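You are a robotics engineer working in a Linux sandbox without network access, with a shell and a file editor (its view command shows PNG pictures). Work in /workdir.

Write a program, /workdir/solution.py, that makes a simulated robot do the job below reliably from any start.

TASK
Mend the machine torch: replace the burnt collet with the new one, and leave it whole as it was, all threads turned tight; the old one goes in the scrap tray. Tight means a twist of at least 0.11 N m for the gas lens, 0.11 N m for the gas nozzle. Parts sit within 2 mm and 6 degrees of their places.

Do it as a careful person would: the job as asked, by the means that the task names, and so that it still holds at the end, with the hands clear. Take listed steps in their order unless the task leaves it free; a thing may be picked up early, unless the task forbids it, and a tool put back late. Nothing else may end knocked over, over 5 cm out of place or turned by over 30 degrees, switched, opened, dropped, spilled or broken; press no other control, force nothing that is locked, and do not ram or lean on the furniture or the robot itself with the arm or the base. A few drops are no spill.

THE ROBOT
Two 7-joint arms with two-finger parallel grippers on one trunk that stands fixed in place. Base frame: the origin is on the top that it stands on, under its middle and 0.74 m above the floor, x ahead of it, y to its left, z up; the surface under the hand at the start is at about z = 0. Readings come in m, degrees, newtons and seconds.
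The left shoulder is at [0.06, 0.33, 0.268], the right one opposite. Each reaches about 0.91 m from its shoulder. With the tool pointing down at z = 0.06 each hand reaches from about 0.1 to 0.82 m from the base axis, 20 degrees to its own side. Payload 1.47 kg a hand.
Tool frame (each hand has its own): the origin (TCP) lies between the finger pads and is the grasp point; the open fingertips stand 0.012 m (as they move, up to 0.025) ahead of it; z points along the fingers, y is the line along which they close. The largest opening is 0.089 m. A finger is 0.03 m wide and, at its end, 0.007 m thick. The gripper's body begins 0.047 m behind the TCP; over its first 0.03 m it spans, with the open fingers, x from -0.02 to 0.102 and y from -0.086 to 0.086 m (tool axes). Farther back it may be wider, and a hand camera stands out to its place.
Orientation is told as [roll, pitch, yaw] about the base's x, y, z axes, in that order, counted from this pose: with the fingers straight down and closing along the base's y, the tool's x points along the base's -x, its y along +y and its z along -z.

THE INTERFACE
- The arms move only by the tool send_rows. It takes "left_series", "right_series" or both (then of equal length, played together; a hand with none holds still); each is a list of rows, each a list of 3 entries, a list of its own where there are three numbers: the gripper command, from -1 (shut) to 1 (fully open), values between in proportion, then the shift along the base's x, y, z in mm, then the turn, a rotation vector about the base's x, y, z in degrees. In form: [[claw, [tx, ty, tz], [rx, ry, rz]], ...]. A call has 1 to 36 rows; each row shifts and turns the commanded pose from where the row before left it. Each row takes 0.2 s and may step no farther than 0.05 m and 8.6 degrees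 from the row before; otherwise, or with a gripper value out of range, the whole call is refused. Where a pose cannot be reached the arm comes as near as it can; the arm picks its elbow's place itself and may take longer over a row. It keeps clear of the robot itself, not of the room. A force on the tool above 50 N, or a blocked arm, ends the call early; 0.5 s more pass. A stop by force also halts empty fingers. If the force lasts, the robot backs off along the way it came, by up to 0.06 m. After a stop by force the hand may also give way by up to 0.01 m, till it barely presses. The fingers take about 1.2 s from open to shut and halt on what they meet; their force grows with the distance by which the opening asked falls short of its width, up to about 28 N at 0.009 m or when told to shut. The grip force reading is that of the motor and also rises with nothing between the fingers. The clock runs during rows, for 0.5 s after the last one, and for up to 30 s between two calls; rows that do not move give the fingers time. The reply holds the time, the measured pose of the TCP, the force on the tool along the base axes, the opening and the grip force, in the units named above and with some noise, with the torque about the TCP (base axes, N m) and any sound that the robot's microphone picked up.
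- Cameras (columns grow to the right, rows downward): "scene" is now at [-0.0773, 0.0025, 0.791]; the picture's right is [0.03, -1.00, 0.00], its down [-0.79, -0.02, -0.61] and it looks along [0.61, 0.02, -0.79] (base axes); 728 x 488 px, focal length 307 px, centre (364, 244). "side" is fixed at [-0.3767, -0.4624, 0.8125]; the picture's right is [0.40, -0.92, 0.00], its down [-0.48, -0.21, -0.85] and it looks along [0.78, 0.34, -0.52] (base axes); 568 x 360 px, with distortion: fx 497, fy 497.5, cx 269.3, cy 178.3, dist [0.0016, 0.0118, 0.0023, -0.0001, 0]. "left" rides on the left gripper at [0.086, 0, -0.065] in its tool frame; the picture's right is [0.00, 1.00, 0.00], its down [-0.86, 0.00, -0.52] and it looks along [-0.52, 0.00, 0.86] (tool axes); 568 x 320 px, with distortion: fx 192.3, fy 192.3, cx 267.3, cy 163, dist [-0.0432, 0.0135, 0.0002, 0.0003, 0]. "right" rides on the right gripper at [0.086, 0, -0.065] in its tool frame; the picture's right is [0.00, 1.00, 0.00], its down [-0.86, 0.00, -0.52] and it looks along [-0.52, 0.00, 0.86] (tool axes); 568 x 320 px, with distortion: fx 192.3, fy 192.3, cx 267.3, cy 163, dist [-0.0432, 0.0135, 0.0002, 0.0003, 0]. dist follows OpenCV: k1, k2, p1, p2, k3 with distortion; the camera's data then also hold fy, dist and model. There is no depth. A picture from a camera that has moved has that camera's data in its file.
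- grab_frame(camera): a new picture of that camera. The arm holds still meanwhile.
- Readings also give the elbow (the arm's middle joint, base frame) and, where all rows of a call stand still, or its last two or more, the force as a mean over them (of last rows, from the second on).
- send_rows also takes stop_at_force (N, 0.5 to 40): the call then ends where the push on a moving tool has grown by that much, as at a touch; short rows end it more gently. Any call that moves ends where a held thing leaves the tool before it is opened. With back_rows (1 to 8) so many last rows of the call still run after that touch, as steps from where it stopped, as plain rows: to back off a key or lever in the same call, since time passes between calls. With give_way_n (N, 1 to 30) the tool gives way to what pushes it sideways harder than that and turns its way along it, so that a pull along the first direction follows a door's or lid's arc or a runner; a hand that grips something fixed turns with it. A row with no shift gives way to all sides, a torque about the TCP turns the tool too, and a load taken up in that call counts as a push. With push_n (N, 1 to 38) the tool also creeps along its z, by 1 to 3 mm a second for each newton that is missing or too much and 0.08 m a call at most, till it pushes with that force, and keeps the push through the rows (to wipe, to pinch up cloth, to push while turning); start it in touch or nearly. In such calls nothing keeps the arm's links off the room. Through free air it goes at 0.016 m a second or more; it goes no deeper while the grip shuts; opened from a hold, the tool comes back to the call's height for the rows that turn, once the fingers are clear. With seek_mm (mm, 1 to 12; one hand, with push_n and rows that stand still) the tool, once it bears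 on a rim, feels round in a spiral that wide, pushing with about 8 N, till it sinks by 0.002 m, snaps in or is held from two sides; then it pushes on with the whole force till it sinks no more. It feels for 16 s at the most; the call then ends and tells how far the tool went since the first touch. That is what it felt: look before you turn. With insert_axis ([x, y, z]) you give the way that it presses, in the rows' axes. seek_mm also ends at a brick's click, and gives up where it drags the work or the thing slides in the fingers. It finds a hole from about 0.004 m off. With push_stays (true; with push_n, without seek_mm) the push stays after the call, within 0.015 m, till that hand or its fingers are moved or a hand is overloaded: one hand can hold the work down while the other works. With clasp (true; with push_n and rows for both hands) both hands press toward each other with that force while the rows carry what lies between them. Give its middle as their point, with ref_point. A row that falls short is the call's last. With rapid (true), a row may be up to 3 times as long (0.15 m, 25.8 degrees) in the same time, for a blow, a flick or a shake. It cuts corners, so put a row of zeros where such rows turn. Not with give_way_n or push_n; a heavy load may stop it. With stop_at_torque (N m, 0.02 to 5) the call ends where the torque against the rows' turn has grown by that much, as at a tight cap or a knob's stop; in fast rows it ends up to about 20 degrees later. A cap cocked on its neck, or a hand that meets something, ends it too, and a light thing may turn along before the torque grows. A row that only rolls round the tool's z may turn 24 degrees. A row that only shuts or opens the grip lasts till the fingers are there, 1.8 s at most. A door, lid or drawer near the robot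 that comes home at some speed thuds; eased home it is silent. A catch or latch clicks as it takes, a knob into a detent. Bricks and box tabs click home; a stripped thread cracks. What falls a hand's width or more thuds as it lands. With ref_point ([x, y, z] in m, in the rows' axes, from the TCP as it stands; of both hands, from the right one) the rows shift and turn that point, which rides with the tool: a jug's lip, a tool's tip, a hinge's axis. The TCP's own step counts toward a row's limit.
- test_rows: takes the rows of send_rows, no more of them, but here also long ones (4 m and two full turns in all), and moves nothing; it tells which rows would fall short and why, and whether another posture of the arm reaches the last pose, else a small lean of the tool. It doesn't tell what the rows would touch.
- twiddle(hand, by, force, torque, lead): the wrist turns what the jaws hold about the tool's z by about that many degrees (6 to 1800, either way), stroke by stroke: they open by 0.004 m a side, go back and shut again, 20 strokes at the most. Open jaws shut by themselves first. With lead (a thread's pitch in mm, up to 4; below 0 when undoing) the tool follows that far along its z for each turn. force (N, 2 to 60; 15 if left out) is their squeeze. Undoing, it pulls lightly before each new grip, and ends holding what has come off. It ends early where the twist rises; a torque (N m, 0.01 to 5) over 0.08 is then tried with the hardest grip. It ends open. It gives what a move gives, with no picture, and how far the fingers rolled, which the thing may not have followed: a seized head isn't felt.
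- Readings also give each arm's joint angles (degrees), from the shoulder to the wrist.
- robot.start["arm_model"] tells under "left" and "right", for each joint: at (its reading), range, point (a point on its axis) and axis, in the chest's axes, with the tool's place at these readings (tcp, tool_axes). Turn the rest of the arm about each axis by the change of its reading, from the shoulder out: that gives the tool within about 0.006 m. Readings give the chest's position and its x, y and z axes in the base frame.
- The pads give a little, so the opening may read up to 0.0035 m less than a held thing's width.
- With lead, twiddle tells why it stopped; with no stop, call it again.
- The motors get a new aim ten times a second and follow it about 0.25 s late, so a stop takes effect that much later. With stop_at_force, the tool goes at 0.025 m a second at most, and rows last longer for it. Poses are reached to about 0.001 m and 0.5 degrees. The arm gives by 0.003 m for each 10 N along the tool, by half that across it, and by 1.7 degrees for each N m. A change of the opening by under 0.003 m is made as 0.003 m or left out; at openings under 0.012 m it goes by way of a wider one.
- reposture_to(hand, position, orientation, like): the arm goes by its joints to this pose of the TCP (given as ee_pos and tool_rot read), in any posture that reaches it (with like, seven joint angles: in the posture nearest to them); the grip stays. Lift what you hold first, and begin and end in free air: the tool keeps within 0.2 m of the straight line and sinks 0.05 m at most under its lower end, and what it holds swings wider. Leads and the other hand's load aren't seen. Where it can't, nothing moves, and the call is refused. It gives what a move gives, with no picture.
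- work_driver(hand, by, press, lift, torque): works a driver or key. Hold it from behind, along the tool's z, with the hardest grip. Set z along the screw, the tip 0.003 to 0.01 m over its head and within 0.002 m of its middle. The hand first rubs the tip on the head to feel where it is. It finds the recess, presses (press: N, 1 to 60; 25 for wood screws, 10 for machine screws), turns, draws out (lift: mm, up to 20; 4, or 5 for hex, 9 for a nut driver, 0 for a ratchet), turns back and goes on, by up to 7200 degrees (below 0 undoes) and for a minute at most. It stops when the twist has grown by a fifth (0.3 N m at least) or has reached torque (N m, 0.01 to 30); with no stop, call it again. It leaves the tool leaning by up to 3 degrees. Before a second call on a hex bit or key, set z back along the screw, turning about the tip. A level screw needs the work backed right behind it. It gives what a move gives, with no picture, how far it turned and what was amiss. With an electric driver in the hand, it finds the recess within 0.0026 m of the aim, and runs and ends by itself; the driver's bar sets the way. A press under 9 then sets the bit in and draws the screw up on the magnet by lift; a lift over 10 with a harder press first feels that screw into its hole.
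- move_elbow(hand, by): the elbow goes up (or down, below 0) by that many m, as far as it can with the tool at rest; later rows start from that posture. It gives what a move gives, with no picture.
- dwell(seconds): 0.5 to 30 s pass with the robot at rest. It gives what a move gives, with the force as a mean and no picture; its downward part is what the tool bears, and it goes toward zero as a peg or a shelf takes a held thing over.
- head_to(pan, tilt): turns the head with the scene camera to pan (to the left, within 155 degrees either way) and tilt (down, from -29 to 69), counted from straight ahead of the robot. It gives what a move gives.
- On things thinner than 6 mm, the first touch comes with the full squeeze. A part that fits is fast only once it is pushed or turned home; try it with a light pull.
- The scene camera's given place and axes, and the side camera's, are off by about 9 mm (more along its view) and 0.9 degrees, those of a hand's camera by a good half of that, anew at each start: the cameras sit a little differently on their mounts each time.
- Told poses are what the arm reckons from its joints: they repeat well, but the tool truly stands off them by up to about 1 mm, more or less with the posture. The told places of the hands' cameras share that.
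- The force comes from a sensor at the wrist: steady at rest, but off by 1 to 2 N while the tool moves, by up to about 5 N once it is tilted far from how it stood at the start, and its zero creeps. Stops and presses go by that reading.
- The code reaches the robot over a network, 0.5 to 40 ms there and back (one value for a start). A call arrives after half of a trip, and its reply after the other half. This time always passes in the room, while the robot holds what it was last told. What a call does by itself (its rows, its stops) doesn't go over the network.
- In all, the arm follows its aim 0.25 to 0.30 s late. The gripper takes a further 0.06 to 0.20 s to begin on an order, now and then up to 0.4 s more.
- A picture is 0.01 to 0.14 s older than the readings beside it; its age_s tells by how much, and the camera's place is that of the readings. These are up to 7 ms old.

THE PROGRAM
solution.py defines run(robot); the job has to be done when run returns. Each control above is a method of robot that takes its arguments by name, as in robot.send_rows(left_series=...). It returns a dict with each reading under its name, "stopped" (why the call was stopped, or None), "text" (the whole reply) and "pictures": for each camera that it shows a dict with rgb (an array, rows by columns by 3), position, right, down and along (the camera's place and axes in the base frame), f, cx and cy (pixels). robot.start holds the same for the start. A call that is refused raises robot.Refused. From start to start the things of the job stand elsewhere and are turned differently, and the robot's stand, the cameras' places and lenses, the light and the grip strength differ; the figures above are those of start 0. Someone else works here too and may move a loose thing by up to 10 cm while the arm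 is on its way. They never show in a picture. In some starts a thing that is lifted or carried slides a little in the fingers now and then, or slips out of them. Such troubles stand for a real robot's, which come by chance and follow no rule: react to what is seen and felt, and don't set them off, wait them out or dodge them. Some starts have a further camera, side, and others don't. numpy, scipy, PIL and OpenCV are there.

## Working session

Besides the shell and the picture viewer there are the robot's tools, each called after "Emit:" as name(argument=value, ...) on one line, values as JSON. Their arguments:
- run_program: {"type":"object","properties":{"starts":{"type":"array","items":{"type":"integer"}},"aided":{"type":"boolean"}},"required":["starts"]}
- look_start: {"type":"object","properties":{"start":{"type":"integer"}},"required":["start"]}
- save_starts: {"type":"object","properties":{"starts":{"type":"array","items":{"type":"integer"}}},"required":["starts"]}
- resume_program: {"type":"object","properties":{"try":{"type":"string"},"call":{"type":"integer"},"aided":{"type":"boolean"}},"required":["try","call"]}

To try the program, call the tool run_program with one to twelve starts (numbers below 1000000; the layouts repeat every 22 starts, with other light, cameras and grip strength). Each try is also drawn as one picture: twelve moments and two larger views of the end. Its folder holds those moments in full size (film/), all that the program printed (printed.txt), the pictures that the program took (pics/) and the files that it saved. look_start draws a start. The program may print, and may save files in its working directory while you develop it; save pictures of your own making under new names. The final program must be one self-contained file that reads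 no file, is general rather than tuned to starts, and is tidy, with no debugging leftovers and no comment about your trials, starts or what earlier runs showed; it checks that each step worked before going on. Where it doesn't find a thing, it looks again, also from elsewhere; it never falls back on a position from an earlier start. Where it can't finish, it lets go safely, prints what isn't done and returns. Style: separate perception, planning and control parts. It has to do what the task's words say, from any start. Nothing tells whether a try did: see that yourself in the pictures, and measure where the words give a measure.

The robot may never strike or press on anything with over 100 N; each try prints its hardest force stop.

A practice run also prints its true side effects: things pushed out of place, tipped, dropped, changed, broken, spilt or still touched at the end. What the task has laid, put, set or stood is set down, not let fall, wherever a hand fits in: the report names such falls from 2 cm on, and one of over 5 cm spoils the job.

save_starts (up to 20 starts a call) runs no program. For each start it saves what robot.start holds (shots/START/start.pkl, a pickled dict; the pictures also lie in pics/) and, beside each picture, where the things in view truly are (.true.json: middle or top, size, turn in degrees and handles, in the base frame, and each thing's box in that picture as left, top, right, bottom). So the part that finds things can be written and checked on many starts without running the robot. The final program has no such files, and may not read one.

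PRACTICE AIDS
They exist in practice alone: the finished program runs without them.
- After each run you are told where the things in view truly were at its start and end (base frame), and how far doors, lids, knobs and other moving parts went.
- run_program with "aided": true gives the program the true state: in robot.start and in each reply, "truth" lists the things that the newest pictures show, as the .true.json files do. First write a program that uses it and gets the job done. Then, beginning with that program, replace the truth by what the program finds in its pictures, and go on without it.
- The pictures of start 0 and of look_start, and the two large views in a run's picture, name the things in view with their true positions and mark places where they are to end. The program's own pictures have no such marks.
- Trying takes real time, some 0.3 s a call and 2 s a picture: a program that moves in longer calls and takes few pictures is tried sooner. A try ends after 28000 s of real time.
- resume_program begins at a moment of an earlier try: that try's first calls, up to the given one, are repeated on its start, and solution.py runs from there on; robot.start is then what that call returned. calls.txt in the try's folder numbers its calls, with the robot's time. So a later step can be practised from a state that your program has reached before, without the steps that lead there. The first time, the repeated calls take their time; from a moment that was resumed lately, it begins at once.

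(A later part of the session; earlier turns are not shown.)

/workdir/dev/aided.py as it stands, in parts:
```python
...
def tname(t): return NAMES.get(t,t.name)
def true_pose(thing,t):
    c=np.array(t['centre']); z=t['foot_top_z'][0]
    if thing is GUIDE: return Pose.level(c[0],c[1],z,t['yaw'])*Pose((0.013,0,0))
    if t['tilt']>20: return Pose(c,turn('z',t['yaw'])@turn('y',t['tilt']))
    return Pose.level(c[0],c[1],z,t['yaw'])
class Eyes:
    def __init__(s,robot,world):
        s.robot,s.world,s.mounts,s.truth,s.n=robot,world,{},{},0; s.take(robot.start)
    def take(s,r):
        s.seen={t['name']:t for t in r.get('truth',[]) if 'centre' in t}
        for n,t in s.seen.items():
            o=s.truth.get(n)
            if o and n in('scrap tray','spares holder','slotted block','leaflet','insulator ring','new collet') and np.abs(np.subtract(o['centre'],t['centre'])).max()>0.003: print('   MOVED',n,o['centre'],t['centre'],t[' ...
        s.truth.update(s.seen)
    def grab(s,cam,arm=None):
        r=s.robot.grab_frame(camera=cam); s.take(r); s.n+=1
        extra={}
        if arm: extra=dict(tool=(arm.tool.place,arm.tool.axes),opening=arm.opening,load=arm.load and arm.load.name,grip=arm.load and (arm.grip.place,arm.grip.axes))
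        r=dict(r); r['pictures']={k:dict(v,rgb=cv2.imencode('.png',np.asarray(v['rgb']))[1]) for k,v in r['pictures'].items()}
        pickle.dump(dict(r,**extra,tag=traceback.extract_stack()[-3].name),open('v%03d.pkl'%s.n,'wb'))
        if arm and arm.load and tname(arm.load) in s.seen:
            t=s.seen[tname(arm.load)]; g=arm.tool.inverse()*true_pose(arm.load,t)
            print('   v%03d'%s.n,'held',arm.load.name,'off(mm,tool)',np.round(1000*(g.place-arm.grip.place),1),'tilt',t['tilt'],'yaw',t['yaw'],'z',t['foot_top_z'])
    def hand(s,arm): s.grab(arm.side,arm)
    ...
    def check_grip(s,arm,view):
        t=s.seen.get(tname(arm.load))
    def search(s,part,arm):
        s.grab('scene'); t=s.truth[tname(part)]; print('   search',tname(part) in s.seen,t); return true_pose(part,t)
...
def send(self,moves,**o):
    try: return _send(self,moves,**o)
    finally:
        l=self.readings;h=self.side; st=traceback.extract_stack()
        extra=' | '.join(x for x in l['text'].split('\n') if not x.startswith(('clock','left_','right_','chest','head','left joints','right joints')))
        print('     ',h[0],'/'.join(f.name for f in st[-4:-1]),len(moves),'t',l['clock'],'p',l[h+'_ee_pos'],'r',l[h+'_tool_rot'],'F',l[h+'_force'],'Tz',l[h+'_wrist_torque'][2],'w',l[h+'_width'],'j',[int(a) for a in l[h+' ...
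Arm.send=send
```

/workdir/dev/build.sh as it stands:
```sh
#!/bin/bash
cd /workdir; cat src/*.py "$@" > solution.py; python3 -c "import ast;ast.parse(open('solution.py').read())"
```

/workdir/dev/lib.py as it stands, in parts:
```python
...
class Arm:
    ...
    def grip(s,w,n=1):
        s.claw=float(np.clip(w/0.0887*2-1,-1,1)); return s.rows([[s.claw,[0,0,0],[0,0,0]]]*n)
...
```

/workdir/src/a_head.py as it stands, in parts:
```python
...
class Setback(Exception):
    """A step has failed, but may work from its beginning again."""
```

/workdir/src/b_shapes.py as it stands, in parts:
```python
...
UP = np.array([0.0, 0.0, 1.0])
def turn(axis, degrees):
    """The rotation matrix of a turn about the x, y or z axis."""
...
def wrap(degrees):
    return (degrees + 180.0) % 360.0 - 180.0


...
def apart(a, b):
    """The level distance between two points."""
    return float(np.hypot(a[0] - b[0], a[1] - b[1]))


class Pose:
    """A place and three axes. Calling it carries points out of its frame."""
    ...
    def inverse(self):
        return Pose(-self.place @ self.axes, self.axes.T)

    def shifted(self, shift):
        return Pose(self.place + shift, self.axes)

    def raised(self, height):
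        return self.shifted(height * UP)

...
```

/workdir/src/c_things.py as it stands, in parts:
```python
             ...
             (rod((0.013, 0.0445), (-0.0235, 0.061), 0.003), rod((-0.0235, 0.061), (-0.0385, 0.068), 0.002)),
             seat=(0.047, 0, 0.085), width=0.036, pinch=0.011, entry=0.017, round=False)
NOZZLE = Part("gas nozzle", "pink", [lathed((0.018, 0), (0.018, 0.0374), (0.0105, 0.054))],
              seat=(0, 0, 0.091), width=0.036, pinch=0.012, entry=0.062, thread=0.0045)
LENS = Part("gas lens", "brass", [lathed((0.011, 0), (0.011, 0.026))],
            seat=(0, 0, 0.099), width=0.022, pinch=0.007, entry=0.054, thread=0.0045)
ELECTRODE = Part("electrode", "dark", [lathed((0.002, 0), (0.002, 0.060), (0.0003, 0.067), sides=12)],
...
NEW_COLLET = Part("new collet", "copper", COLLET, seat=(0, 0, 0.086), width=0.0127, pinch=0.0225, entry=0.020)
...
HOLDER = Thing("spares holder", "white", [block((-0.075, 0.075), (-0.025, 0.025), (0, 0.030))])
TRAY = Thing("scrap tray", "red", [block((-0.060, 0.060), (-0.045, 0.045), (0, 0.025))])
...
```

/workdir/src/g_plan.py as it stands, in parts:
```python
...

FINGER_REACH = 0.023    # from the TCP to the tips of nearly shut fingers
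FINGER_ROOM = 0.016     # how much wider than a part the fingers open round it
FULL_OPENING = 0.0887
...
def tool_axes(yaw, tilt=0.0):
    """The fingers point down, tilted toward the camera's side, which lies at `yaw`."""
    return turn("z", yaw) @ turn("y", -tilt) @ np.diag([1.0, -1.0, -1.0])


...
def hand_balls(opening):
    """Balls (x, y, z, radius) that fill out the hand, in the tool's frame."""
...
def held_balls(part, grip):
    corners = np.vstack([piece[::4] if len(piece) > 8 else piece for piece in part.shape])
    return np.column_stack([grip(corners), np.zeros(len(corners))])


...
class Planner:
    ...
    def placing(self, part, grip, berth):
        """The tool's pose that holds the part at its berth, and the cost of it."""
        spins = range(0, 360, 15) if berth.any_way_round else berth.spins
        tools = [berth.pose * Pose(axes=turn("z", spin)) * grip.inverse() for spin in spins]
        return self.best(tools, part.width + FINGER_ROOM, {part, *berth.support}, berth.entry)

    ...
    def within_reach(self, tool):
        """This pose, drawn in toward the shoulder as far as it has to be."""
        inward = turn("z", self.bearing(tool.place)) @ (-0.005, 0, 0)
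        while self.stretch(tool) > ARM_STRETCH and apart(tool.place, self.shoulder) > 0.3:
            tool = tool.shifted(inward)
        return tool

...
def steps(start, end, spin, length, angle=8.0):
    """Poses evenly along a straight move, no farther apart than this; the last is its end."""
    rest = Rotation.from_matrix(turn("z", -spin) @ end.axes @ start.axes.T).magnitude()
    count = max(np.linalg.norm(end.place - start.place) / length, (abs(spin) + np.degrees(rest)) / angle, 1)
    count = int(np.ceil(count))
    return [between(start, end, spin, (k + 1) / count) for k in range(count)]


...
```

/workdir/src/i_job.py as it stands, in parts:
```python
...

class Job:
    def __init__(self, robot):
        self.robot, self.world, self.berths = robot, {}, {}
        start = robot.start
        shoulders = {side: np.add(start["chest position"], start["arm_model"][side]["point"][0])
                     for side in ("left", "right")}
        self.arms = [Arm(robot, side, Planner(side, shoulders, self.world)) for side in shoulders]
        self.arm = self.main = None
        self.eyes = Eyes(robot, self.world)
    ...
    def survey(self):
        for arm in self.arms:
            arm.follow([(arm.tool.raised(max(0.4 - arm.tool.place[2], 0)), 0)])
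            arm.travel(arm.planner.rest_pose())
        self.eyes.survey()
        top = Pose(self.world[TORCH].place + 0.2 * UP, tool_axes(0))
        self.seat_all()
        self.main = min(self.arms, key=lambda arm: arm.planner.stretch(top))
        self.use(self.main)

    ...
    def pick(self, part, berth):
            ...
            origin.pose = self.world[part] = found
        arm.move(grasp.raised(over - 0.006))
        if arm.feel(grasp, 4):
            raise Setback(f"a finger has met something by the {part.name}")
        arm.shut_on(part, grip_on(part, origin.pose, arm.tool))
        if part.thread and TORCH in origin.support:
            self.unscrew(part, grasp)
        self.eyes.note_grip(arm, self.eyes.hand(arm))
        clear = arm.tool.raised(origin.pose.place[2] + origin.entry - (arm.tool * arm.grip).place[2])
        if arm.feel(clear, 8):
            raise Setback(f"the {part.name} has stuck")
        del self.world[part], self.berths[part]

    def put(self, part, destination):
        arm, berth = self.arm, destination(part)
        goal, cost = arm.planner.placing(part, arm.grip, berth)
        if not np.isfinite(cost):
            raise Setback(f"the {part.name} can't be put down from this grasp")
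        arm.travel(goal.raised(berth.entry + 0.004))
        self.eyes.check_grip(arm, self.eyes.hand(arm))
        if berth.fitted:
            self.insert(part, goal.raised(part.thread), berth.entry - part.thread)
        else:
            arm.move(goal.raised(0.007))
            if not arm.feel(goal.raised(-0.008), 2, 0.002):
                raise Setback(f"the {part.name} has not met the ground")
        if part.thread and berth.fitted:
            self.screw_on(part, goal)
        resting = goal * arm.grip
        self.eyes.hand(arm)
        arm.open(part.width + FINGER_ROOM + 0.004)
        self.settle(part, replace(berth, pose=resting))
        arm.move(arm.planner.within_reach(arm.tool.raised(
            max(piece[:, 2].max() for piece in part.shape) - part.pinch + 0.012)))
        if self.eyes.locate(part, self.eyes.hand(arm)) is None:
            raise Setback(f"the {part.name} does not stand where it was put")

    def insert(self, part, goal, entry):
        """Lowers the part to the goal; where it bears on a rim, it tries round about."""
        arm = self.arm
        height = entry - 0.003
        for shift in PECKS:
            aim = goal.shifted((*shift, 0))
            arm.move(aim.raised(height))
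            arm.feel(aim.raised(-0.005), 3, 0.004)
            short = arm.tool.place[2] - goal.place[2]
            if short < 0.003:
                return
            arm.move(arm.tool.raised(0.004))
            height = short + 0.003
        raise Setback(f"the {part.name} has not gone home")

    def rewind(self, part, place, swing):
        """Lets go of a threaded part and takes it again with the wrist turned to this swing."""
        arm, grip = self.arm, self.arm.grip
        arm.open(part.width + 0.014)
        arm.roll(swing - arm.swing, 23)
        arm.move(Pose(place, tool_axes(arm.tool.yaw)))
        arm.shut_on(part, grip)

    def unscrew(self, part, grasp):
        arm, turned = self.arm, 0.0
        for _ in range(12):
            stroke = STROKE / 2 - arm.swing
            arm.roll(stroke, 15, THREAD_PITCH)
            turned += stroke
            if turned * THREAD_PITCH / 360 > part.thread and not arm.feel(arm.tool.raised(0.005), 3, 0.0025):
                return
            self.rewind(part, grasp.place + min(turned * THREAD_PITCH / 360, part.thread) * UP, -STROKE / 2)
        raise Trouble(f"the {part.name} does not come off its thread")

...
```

```bash
cd /workdir
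cat > src/h_arm.py <<'E'
# ----------------------------------------------------------------------------
# Control
# ----------------------------------------------------------------------------

STILL = (np.zeros(3), np.zeros(3))
MOST_ROWS = 36


class Arm:
    """Moves one arm and its gripper. `aim` is the commanded pose and `tool` the measured one."""

    def __init__(self, robot, side, planner):
        self.robot, self.side, self.planner = robot, side, planner
        self.readings = robot.start
        self.aim, self.asked_opening = self.tool, self.opening
        self.load, self.grip = None, None
        model = robot.start["arm_model"][side]
        self.wrist_sense = -np.sign(np.dot(model["axis"][6], model["tool_axes"][2]))

    def reading(self, name):
        return np.array(self.readings[f"{self.side}_{name}"], float)

    @property
    def tool(self):
        axes = Rotation.from_euler("xyz", self.reading("tool_rot"), degrees=True).as_matrix()
        return Pose(self.reading("ee_pos"), axes @ np.diag([-1.0, 1.0, -1.0]))

    @property
    def opening(self):
        return float(self.reading("width"))

    @property
    def swing(self):
        """The camera's swing from pointing away from the shoulder, as the wrist is wound."""
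        wound = self.wrist_sense * self.reading("joint angles")[6]
        return wound + wrap(self.planner.swing(self.tool) - wound)

    def holds(self, part):
        return part.width - 0.0032 < self.opening < part.width + 0.004

    def send(self, moves, **options):
        """Plays (shift, turn) rows, and tells whether something stopped them."""
        claw = float(np.clip(2 * self.asked_opening / FULL_OPENING - 1, -1, 1))
        for first in range(0, len(moves), MOST_ROWS):
            batch, before = moves[first:first + MOST_ROWS], self.aim
            rows = [[claw, (1000 * shift).tolist(), spin.tolist()] for shift, spin in batch]
            self.readings = self.robot.send_rows(**{f"{self.side}_series": rows}, **options)
            for shift, spin in batch:
                self.aim = Pose(self.aim.place + shift,
                                Rotation.from_rotvec(spin, degrees=True).as_matrix() @ self.aim.axes)
            stopped = self.readings["stopped"]
            if stopped and "on the row's line" in stopped:
                way = self.aim.place - before.place
                self.aim = before.shifted(way * ((self.tool.place - before.place) @ way) / (way @ way + 1e-12))
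            elif stopped or "push_n" in options or np.linalg.norm(self.aim.place - self.tool.place) > 0.005:
                self.aim = self.tool
            if self.load and not self.holds(self.load):
                part, self.load = self.load, None
                raise Setback(f"the {part.name} has left the fingers")
            if stopped:
                return True
        return False

    def follow(self, legs, pace=0.04, **options):
        """Goes straight from pose to pose; each leg is (pose, spin about the vertical)."""
        tools = [self.aim]
        for goal, spin in legs:
            tools += steps(tools[-1], goal, spin, pace) + [goal]
        moves = [(b.place - a.place, Rotation.from_matrix(b.axes @ a.axes.T).as_rotvec(degrees=True))
                 for a, b in zip(tools, tools[1:])]
        return self.send(moves, **options)

    def move(self, goal, pace=0.03):
        if self.follow([(goal, wrap(goal.yaw - self.aim.yaw))], pace):
            raise Setback("the hand has met something")

    def true_up(self):
        """After a free upright move, any sideways gap from the aim is an error in keeping track of it."""
        tool = self.tool
        self.aim = Pose((*tool.place[:2], self.aim.place[2]), turn("z", self.aim.yaw - tool.yaw) @ tool.axes)

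    def travel(self, goal):
        """Goes round and over the things on the bench to this pose."""
        balls = hand_balls(self.opening)
        if self.load:
            balls = np.vstack([balls, held_balls(self.load, self.grip)])
        legs = self.planner.way(self.aim, goal, self.swing, balls, {self.load})
        if self.follow(legs, 0.03 if self.load else 0.04):
            raise Setback("the hand has met something")
        if np.linalg.norm(self.tool.place - goal.place) > 0.004:
            raise Setback("the arm has fallen short")

    def feel(self, goal, force, pace=0.005):
        """Goes slowly toward the goal, and tells whether it touched something on the way."""
        return self.follow([(goal, wrap(goal.yaw - self.aim.yaw))], pace, stop_at_force=force)

    def roll(self, degrees, rate, lead=0.0, **options):
        """Turns about the vertical, rising by `lead` for each turn to the left."""
        count = int(np.ceil(abs(degrees) / rate))
        row = (lead * degrees / 360 / max(count, 1) * UP, degrees / max(count, 1) * UP)
        return self.send([row] * count + [STILL], **options)

    def twist(self, count=3):
        """The mean torque with which the held part resists a turn to the right."""
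        torques = []
        for _ in range(count):
            self.send([STILL])
            torques.append(self.reading("wrist_torque")[2])
        return float(np.mean(torques))

    def open(self, opening):
        self.load, self.asked_opening = None, opening
        self.send([STILL])

    def shut_on(self, part, grip):
        self.asked_opening = 0.0
        self.send([STILL])
        if not self.holds(part):
            raise Setback(f"the fingers have missed the {part.name}")
        self.load, self.grip = part, grip


E
sed -i 's/extra\[:150\]/extra[:400]/' dev/aided.py
cat > dev/e14.py <<'E'

def run(robot):
    j=Job(robot); a=j.arms[1]; a.asked_opening=0; e=j.eyes
    a.load=NEW_COLLET; a.grip=Pose((0,0,0.0445),np.diag([1.,-1,-1]))
    yaw=a.tool.yaw
    def G(dx,dy,z): return Pose((0.225+dx/1000,-0.1+dy/1000,z),tool_axes(yaw))
    def tell():
        r=robot.grab_frame(camera='right')
        for t in r['truth']:
            if t['name']=='new collet': print('   *',t['centre'],t['tilt'],t['foot_top_z'],'tcp',a.tool.place)
    a.move(G(0,0,0.170)); a.true_up(); a.move(G(0,0,0.158)); a.true_up(); tell()
    for dx,dy in ((0,0),(-0.6,0),(-1.2,0),(-0.6,0.6),(-0.6,1.2),(0,0.6),(0.6,0.6),(-1.2,0.6),(-1.8,0.6)):
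        print('offset',dx,dy)
        a.move(G(dx,dy,0.158)); a.feel(G(dx,dy,0.126),3,0.003); z=a.tool.place[2]; a.move(G(dx,dy,0.158))
    tell()
    for dx,dy in ((1.5,0.5),(-0.5,-1.5),(-3,1.5),(1,3)):
        print('seek offset',dx,dy)
        a.move(G(dx,dy,0.158)); a.feel(G(dx,dy,0.126),2,0.003); a.send([STILL]*2,push_n=6,seek_mm=4); tell(); a.move(a.aim.raised(0.158-a.aim.place[2])); tell()
E
dev/build.sh dev/aided.py dev/e14.py; grep -n " 290.5 s" -A2 runs/015_start5/calls.txt
```

```text
178:178 290.5 s send_rows
179:179 290.5 s grab_frame
180-180 291.4 s send_rows
181-181 292.8 s send_rows
```

Emit:
resume_program(try="015_start5", call=178, aided=true)

```text
start 5: the program ran to its end; ended at 362 s after 55 calls; force stops 0; side effects: wj collet is still touched; picture: runs/017_start5/film.png
truly, at the start (base frame, m): insulator ring middle [0.225, -0.1, 0.088], turned -90.0 degrees; new collet middle [0.104, -0.02, 0.016], turned -130.0 degrees; wire guide middle [0.225, -0.134, 0.12], turned -90.0 degrees; gas lens middle [0.225, -0.1, 0.112], turned -90.0 degrees; gas nozzle middle [0.225, -0.1, 0.118], turned -90.0 degrees; scrap top [0.35, 0.11, 0.004], turned -90.0 degrees; scrap tray middle [0.35, 0.11, 0.013], turned -90.0 degrees; spares holder middle [0.23, 0.09, 0.015], turned -90.0 degrees; leaflet middle [0.538, -0.236, 0.133], turned -93.0 degrees; slotted block middle [0.075, 0.1, 0.014], turned -81.0 degrees
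truly, at the end (base frame, m): insulator ring middle [0.225, -0.1, 0.088], turned -90.0 degrees; new collet middle [0.225, -0.099, 0.132], turned -61.0 degrees; pointed tungsten electrode middle [0.23, 0.039, 0.04], turned -90.0 degrees; wire guide middle [0.355, -0.09, 0.035], turned -135.0 degrees; gas lens middle [0.365, -0.02, 0.013], turned -55.0 degrees; gas nozzle middle [0.344, -0.221, 0.027], turned -13.0 degrees; burnt collet middle [0.35, 0.109, 0.02], turned -84.0 degrees; scrap top [0.35, 0.11, 0.004], turned -90.0 degrees; spares holder middle [0.23, 0.09, 0.015], turned -90.0 degrees; scrap tray middle [0.35, 0.11, 0.013], turned -90.0 degrees; slotted block middle [0.075, 0.1, 0.014], turned -81.0 degrees; leaflet middle [0.538, -0.236, 0.133], turned -93.0 degrees
llow 2 t 346.0 p [0.2239, -0.0997, 0.1578] r [0.4, 0.5, -125.2] F [0.7, 0.5, -0.6] Tz 0.01 w 0.0129 j [22, -39, 32, 158, 23, 57, -19] 
   * [0.225, -0.1, 0.13] 4 [0.114, 0.146] tcp [ 0.2239 -0.0997  0.1578]
seek offset -3 1.5
      r run/move/follow 2 t 347.0 p [0.2222, -0.0988, 0.1577] r [-0.1, -0.1, -124.7] F [0.7, 0.7, 0.1] Tz 0.02 w 0.0129 j [22, -38, 32, 158, 23, 58, -19] 
      r run/feel/follow 12 t 348.4 p [0.2226, -0.0985, 0.1497] r [0.0, -0.1, -124.7] F [0.4, -0.2, 0.2] Tz 0.01 w 0.0129 j [22, -37, 32, 158, 23, 56, -19] stopped in row 5 (right hand): the force on the tool changed by as much as was asked; the commanded pose now lies on the row's line, as far along as the tool got
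      r _run_code/<module>/run 2 t 352.8 p [0.2239, -0.099, 0.1319] r [0.3, 0.3, -124.7] F [0.6, 0.2, 1.2] Tz 0.01 w 0.0129 j [22, -35, 34, 160, 23, 51, -19] the right tool went since the first touch: [0.0015, -0.0009, -0.0178] | stopped in row 2 (right hand): it sank and bears again, or is held from two sides; the commanded pose is now the measured one
   * [0.225, -0.1, 0.104] 2 [0.089, 0.12] tcp [ 0.2239 -0.099   0.1319]
      r run/move/follow 2 t 353.8 p [0.2244, -0.0989, 0.1581] r [0.3, 0.3, -124.7] F [0.5, 0.1, -1.0] Tz 0.0 w 0.0129 j [22, -38, 31, 158, 22, 57, -19] 
   * [0.225, -0.1, 0.131] 2 [0.115, 0.146] tcp [ 0.2244 -0.0989  0.1581]
seek offset 1 3
      r run/move/follow 2 t 354.7 p [0.2263, -0.0967, 0.1577] r [0.1, -0.1, -124.9] F [0.8, -0.4, -0.2] Tz 0.01 w 0.0129 j [22, -37, 32, 157, 22, 57, -19] 
      r run/feel/follow 12 t 356.2 p [0.2269, -0.0963, 0.1497] r [0.1, -0.1, -124.9] F [0.5, -0.2, 0.7] Tz 0.01 w 0.0129 j [22, -36, 32, 158, 22, 55, -18] stopped in row 5 (right hand): the force on the tool changed by as much as was asked; the commanded pose now lies on the row's line, as far along as the tool got
      r _run_code/<module>/run 2 t 361.0 p [0.2248, -0.098, 0.1317] r [0.1, -0.4, -124.8] F [0.4, 0.2, 0.2] Tz 0.02 w 0.0125 j [22, -34, 33, 160, 23, 52, -18] the right tool went since the first touch: [-0.0022, -0.0017, -0.018] | stopped in row 2 (right hand): it sank and bears again, or is held from two sides; the commanded pose is now the measured one
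   * [0.225, -0.1, 0.105] 1 [0.089, 0.121] tcp [ 0.2248 -0.098   0.1317]
      r run/move/follow 2 t 362.0 p [0.2249, -0.0981, 0.1585] r [0.1, -0.4, -124.8] F [0.4, 0.5, -0.4] Tz 0.0 w 0.0125 j [22, -37, 31, 157, 21, 58, -18] 
   * [0.225, -0.099, 0.132] 1 [0.116, 0.147] tcp [ 0.2249 -0.0981  0.1585]
```

```bash
cd /workdir; cat runs/017_start5/printed.txt | sed 's/; the commanded pose now.*//; s/ j \[[^]]*\]//' | cut -c1-420
```

```text
      r run/move/follow 2 t 291.4 p [0.2255, -0.1001, 0.1701] r [0.2, 0.0, -125.0] F [0.2, 0.6, -0.1] Tz 0.0 w 0.0129 
      r run/move/follow 2 t 292.4 p [0.2244, -0.1004, 0.1579] r [-0.3, -0.1, -124.6] F [0.2, 0.4, -0.1] Tz 0.01 w 0.0129 
   * [0.224, -0.102, 0.13] 0 [0.114, 0.145] tcp [ 0.2244 -0.1004  0.1579]
offset 0 0
      r run/move/follow 2 t 293.4 p [0.2246, -0.0994, 0.1578] r [0.2, 0.0, -124.5] F [0.2, 0.1, -0.1] Tz 0.01 w 0.0129 
      r run/feel/follow 12 t 296.1 p [0.2249, -0.0983, 0.132] r [0.2, -0.1, -124.6] F [0.2, -0.1, 0.9] Tz 0.01 w 0.0129 stopped in row 11 (right hand): the force on the tool changed by as much as was asked
      r run/move/follow 2 t 297.1 p [0.2248, -0.0999, 0.1576] r [0.2, -0.1, -124.6] F [0.4, 0.2, -0.4] Tz 0.02 w 0.0129 
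offset -0.6 0
      r run/move/follow 2 t 298.0 p [0.2248, -0.0997, 0.1577] r [0.2, 0.0, -124.5] F [0.3, 0.1, -0.6] Tz 0.01 w 0.0129 
      r run/feel/follow 12 t 300.8 p [0.2247, -0.0988, 0.1322] r [0.2, 0.0, -124.6] F [-0.5, -0.3, 1.7] Tz 0.01 w 0.0129 stopped in row 11 (right hand): the force on the tool changed by as much as was asked
      r run/move/follow 2 t 301.8 p [0.2244, -0.0993, 0.1572] r [0.2, -0.1, -124.5] F [0.0, 0.4, -0.3] Tz 0.01 w 0.0129 
offset -1.2 0
      r run/move/follow 2 t 302.7 p [0.2245, -0.0993, 0.1571] r [0.2, 0.0, -124.5] F [0.0, 0.3, -0.2] Tz 0.01 w 0.0129 
      r run/feel/follow 12 t 305.4 p [0.2244, -0.0991, 0.1319] r [0.2, 0.0, -124.6] F [0.8, 0.8, -0.3] Tz 0.02 w 0.0129 stopped in row 11 (right hand): the force on the tool changed by as much as was asked
      r run/move/follow 2 t 306.4 p [0.2234, -0.0991, 0.1582] r [0.2, -0.1, -124.5] F [0.0, 0.3, -0.5] Tz 0.01 w 0.0129 
offset -0.6 0.6
      r run/move/follow 2 t 307.3 p [0.2249, -0.0986, 0.1579] r [0.2, 0.0, -124.5] F [0.1, 0.1, -0.7] Tz 0.02 w 0.0129 
      r run/feel/follow 12 t 308.9 p [0.2247, -0.0988, 0.1481] r [0.2, 0.0, -124.6] F [0.1, -0.1, -0.5] Tz 0.01 w 0.0129 stopped in row 5 (right hand): the force on the tool changed by as much as was asked
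      r run/move/follow 2 t 309.8 p [0.2243, -0.0992, 0.1582] r [0.2, 0.0, -124.5] F [0.3, 0.2, -0.4] Tz 0.01 w 0.0129 
offset -0.6 1.2
      r run/move/follow 2 t 310.8 p [0.2247, -0.0982, 0.1582] r [0.2, 0.0, -124.5] F [0.0, 0.4, -0.7] Tz 0.01 w 0.0129 
      r run/feel/follow 12 t 312.3 p [0.2246, -0.0984, 0.1486] r [0.2, -0.1, -124.6] F [0.2, 0.1, 0.2] Tz 0.01 w 0.0129 stopped in row 5 (right hand): the force on the tool changed by as much as was asked
      r run/move/follow 2 t 313.2 p [0.2247, -0.0977, 0.1584] r [0.2, 0.0, -124.5] F [0.3, 0.7, -0.1] Tz 0.01 w 0.0129 
offset 0 0.6
      r run/move/follow 2 t 314.2 p [0.2253, -0.0992, 0.1583] r [0.2, 0.0, -124.6] F [0.2, 0.2, -0.3] Tz 0.01 w 0.0129 
      r run/feel/follow 12 t 315.7 p [0.2246, -0.0985, 0.1479] r [0.2, 0.0, -124.5] F [0.0, 0.3, -0.4] Tz 0.01 w 0.0129 stopped in row 5 (right hand): the force on the tool changed by as much as was asked
      r run/move/follow 2 t 316.7 p [0.2245, -0.0991, 0.1585] r [0.2, 0.0, -124.5] F [0.1, 0.3, -0.7] Tz 0.01 w 0.0129 
offset 0.6 0.6
      r run/move/follow 2 t 317.6 p [0.226, -0.0984, 0.1584] r [0.2, 0.0, -124.5] F [0.1, 0.2, -0.7] Tz 0.01 w 0.0129 
      r run/feel/follow 12 t 319.1 p [0.2258, -0.0986, 0.1497] r [0.2, -0.1, -124.6] F [-0.3, -0.5, 0.1] Tz 0.01 w 0.0129 stopped in row 5 (right hand): the force on the tool changed by as much as was asked
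      r run/move/follow 2 t 320.1 p [0.2257, -0.0988, 0.1582] r [0.2, 0.0, -124.6] F [0.4, 0.2, -0.8] Tz 0.01 w 0.0129 
offset -1.2 0.6
      r run/move/follow 2 t 321.0 p [0.2236, -0.0992, 0.1582] r [0.2, 0.0, -124.5] F [0.6, 0.1, -0.4] Tz 0.01 w 0.0129 
      r run/feel/follow 12 t 322.6 p [0.224, -0.0988, 0.1483] r [0.2, 0.0, -124.5] F [0.5, 0.3, -0.2] Tz 0.01 w 0.0129 stopped in row 6 (right hand): the force on the tool changed by as much as was asked
      r run/move/follow 2 t 323.6 p [0.2242, -0.099, 0.1577] r [0.2, -0.1, -124.6] F [0.4, 0.2, -0.2] Tz 0.0 w 0.0129 
offset -1.8 0.6
      r run/move/follow 2 t 324.5 p [0.2229, -0.0984, 0.1578] r [0.2, 0.0, -124.5] F [0.4, 0.0, -0.2] Tz 0.01 w 0.0129 
      r run/feel/follow 12 t 326.0 p [0.2239, -0.0984, 0.1494] r [0.2, 0.0, -124.5] F [0.6, 0.6, -0.2] Tz 0.01 w 0.0129 stopped in row 5 (right hand): the force on the tool changed by as much as was asked
      r run/move/follow 2 t 327.0 p [0.2234, -0.0991, 0.1578] r [0.2, 0.0, -124.6] F [0.4, 0.2, 0.2] Tz 0.01 w 0.0129 
   * [0.224, -0.1, 0.13] 1 [0.114, 0.146] tcp [ 0.2234 -0.0991  0.1578]
seek offset 1.5 0.5
      r run/move/follow 2 t 327.9 p [0.2262, -0.0986, 0.1581] r [0.2, 0.0, -124.6] F [0.3, 0.4, -0.9] Tz 0.01 w 0.0129 
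      r run/feel/follow 12 t 329.3 p [0.2262, -0.0985, 0.1502] r [0.2, -0.1, -124.5] F [-0.3, -0.1, 0.0] Tz 0.01 w 0.0129 stopped in row 4 (right hand): the force on the tool changed by as much as was asked
      r _run_code/<module>/run 2 t 333.3 p [0.2254, -0.0994, 0.132] r [-0.5, -0.3, -124.5] F [0.5, 0.4, 0.1] Tz 0.02 w 0.0129 the right tool went since the first touch: [-0.001, -0.0009, -0.0181] | stopped in row 2 (right hand): it sank and bears again, or is held from two sides; the commanded pose is now the measured one
   * [0.225, -0.1, 0.104] 1 [0.088, 0.12] tcp [ 0.2254 -0.0994  0.132 ]
      r run/move/follow 2 t 334.3 p [0.2248, -0.0998, 0.1579] r [-0.5, -0.4, -124.5] F [0.3, 0.6, -0.4] Tz 0.01 w 0.0129 
   * [0.225, -0.101, 0.13] 2 [0.114, 0.146] tcp [ 0.2248 -0.0998  0.1579]
seek offset -0.5 -1.5
      r run/move/follow 2 t 335.2 p [0.2243, -0.1016, 0.158] r [-0.1, 0.2, -125.0] F [0.5, 0.5, -0.3] Tz 0.01 w 0.0129 
      r run/feel/follow 12 t 336.7 p [0.2244, -0.1015, 0.1499] r [-0.1, 0.2, -125.0] F [-0.1, 0.9, -0.1] Tz 0.01 w 0.0129 stopped in row 5 (right hand): the force on the tool changed by as much as was asked
      r _run_code/<module>/run 2 t 345.1 p [0.2239, -0.0993, 0.1319] r [0.3, 0.5, -125.3] F [1.3, 0.7, 1.1] Tz 0.02 w 0.0129 the right tool went since the first touch: [-0.0006, 0.0006, 0.0] | stopped in row 2 (right hand): it sank and bears again, or is held from two sides; the commanded pose is now the measured one
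   * [0.225, -0.1, 0.104] 3 [0.088, 0.12] tcp [ 0.2239 -0.0993  0.1319]
      r run/move/follow 2 t 346.0 p [0.2239, -0.0997, 0.1578] r [0.4, 0.5, -125.2] F [0.7, 0.5, -0.6] Tz 0.01 w 0.0129 
   * [0.225, -0.1, 0.13] 4 [0.114, 0.146] tcp [ 0.2239 -0.0997  0.1578]
seek offset -3 1.5
      r run/move/follow 2 t 347.0 p [0.2222, -0.0988, 0.1577] r [-0.1, -0.1, -124.7] F [0.7, 0.7, 0.1] Tz 0.02 w 0.0129 
      r run/feel/follow 12 t 348.4 p [0.2226, -0.0985, 0.1497] r [0.0, -0.1, -124.7] F [0.4, -0.2, 0.2] Tz 0.01 w 0.0129 stopped in row 5 (right hand): the force on the tool changed by as much as was asked
      r _run_code/<module>/run 2 t 352.8 p [0.2239, -0.099, 0.1319] r [0.3, 0.3, -124.7] F [0.6, 0.2, 1.2] Tz 0.01 w 0.0129 the right tool went since the first touch: [0.0015, -0.0009, -0.0178] | stopped in row 2 (right hand): it sank and bears again, or is held from two sides; the commanded pose is now the measured one
   * [0.225, -0.1, 0.104] 2 [0.089, 0.12] tcp [ 0.2239 -0.099   0.1319]
      r run/move/follow 2 t 353.8 p [0.2244, -0.0989, 0.1581] r [0.3, 0.3, -124.7] F [0.5, 0.1, -1.0] Tz 0.0 w 0.0129 
   * [0.225, -0.1, 0.131] 2 [0.115, 0.146] tcp [ 0.2244 -0.0989  0.1581]
seek offset 1 3
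      r run/move/follow 2 t 354.7 p [0.2263, -0.0967, 0.1577] r [0.1, -0.1, -124.9] F [0.8, -0.4, -0.2] Tz 0.01 w 0.0129 
      r run/feel/follow 12 t 356.2 p [0.2269, -0.0963, 0.1497] r [0.1, -0.1, -124.9] F [0.5, -0.2, 0.7] Tz 0.01 w 0.0129 stopped in row 5 (right hand): the force on the tool changed by as much as was asked
      r _run_code/<module>/run 2 t 361.0 p [0.2248, -0.098, 0.1317] r [0.1, -0.4, -124.8] F [0.4, 0.2, 0.2] Tz 0.02 w 0.0125 the right tool went since the first touch: [-0.0022, -0.0017, -0.018] | stopped in row 2 (right hand): it sank and bears again, or is held from two sides; the commanded pose is now the measured one
   * [0.225, -0.1, 0.105] 1 [0.089, 0.121] tcp [ 0.2248 -0.098   0.1317]
      r run/move/follow 2 t 362.0 p [0.2249, -0.0981, 0.1585] r [0.1, -0.4, -124.8] F [0.4, 0.5, -0.4] Tz 0.0 w 0.0125 
   * [0.225, -0.099, 0.132] 1 [0.116, 0.147] tcp [ 0.2249 -0.0981  0.1585]
```

```bash
cd /workdir
python3 - <<'E'
s=open('src/g_plan.py').read()
s=s.replace("FINGER_REACH = 0.023 ","FINGER_REACH = 0.0245 ")
open('src/g_plan.py','w').write(s)
s=open('src/c_things.py').read()
s=s.replace("pinch=0.011","pinch=0.010").replace("pinch=0.012","pinch=0.011").replace("pinch=0.007","pinch=0.006")
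open('src/c_things.py','w').write(s)
s=open('src/h_arm.py').read()
s=s.replace('''    def roll(self''','''    def seek(self, force=6):
        """Feels round in a spiral till the held part sinks, then pushes it home."""
        self.send([STILL] * 2, push_n=force, seek_mm=4, insert_axis=[0, 0, -1])

    def roll(self''')
open('src/h_arm.py','w').write(s)
s=open('src/i_job.py').read()
a=s.index("PECKS ="); b=s.index("class Job")
s=s[:a]+"\n\n"+s[b:]
a=s.index("    def insert"); b=s.index("    def rewind")
s=s[:a]+'''    def insert(self, part, goal, entry):
        """Lowers the part to the goal; where it bears on a rim, it feels for the way in."""
        arm = self.arm
        for _ in range(3):
            arm.move(goal.raised(entry - 0.003))
            arm.true_up()
            arm.feel(goal.raised(-0.006), 3, 0.004)
            if arm.tool.place[2] - goal.place[2] > 0.003:
                arm.seek()
            print("   short", arm.tool.place - goal.place)
            if arm.tool.place[2] - goal.place[2] < 0.003:
                return
            arm.move(arm.aim.raised(goal.place[2] + entry + 0.005 - arm.aim.place[2]))
        raise Setback(f"the {part.name} has not gone home")

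'''+s[b:]
s=s.replace("arm.follow([(arm.tool.raised(max(0.4 - arm.tool.place[2], 0)), 0)])","arm.move(arm.aim.raised(max(0.4 - arm.aim.place[2], 0)))")
s=s.replace("clear = arm.tool.raised(","clear = arm.aim.raised(").replace("within_reach(arm.tool.raised(","within_reach(arm.aim.raised(").replace("arm.feel(arm.tool.raised(0.005)","arm.feel(arm.aim.raised(0.005)").replace("tool_axes(arm.tool.yaw)","tool_axes(arm.aim.yaw)")
s=s.replace("""        self.eyes.check_grip(arm, self.eyes.hand(arm))
""","""        if self.eyes.check_grip(arm, self.eyes.hand(arm)):
            berth = destination(part) if berth.support else berth
            goal, cost = arm.planner.placing(part, arm.grip, berth)
            arm.travel(goal.raised(berth.entry + 0.004))
            self.eyes.check_grip(arm, self.eyes.hand(arm))
""")
open('src/i_job.py','w').write(s)
s=open('dev/aided.py').read()
s=s.replace("""        t=s.seen.get(tname(arm.load))
""","""        t=s.seen.get(tname(arm.load)); changed=False
        for th in (HOLDER,TRAY):
            if th.name in s.seen and apart(s.seen[th.name]['centre'],s.world[th].place)>0.003: s.world[th]=true_pose(th,s.seen[th.name]); changed=True
        if t:
            g=arm.tool.inverse()*true_pose(arm.load,t); d=g.place-arm.grip.place; d[1]=0
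            if np.linalg.norm(d)>0.0022: print('   SLID',d,t); arm.grip=arm.grip.shifted(d); changed=True
        return changed
""")
s=s.replace("and n in('scrap tray','spares holder','slotted block','leaflet','insulator ring','new collet') and","and (n in('scrap tray','spares holder','slotted block','leaflet','insulator ring') or n!=s.current) and").replace("s.robot,s.world,s.mounts,s.truth,s.n=robot,world,{},{},0;","s.current=None; s.robot,s.world,s.mounts,s.truth,s.n=robot,world,{},{},0;")
s=s.replace("        r=s.robot.grab_frame(camera=cam); s.take(r)","        s.current=arm and arm.load and tname(arm.load); r=s.robot.grab_frame(camera=cam); s.take(r)")
open('dev/aided.py','w').write(s)
E
dev/build.sh dev/aided.py; python3 dev/dry.py 0 15 | tail -3
```

```text
   gas nozzle     l cost 0.0 0.0 tilt  0 swing    6   -5 [ 0.58   -0.045   0.0355] [0.6    0.075  0.1265] stretch 0.565 0.532
   wire guide     l cost 0.0 0.0 tilt  0 swing   -1   27 [0.6    0.195  0.0345] [0.553  0.075  0.1195] stretch 0.481 0.489
   time 0.5
```

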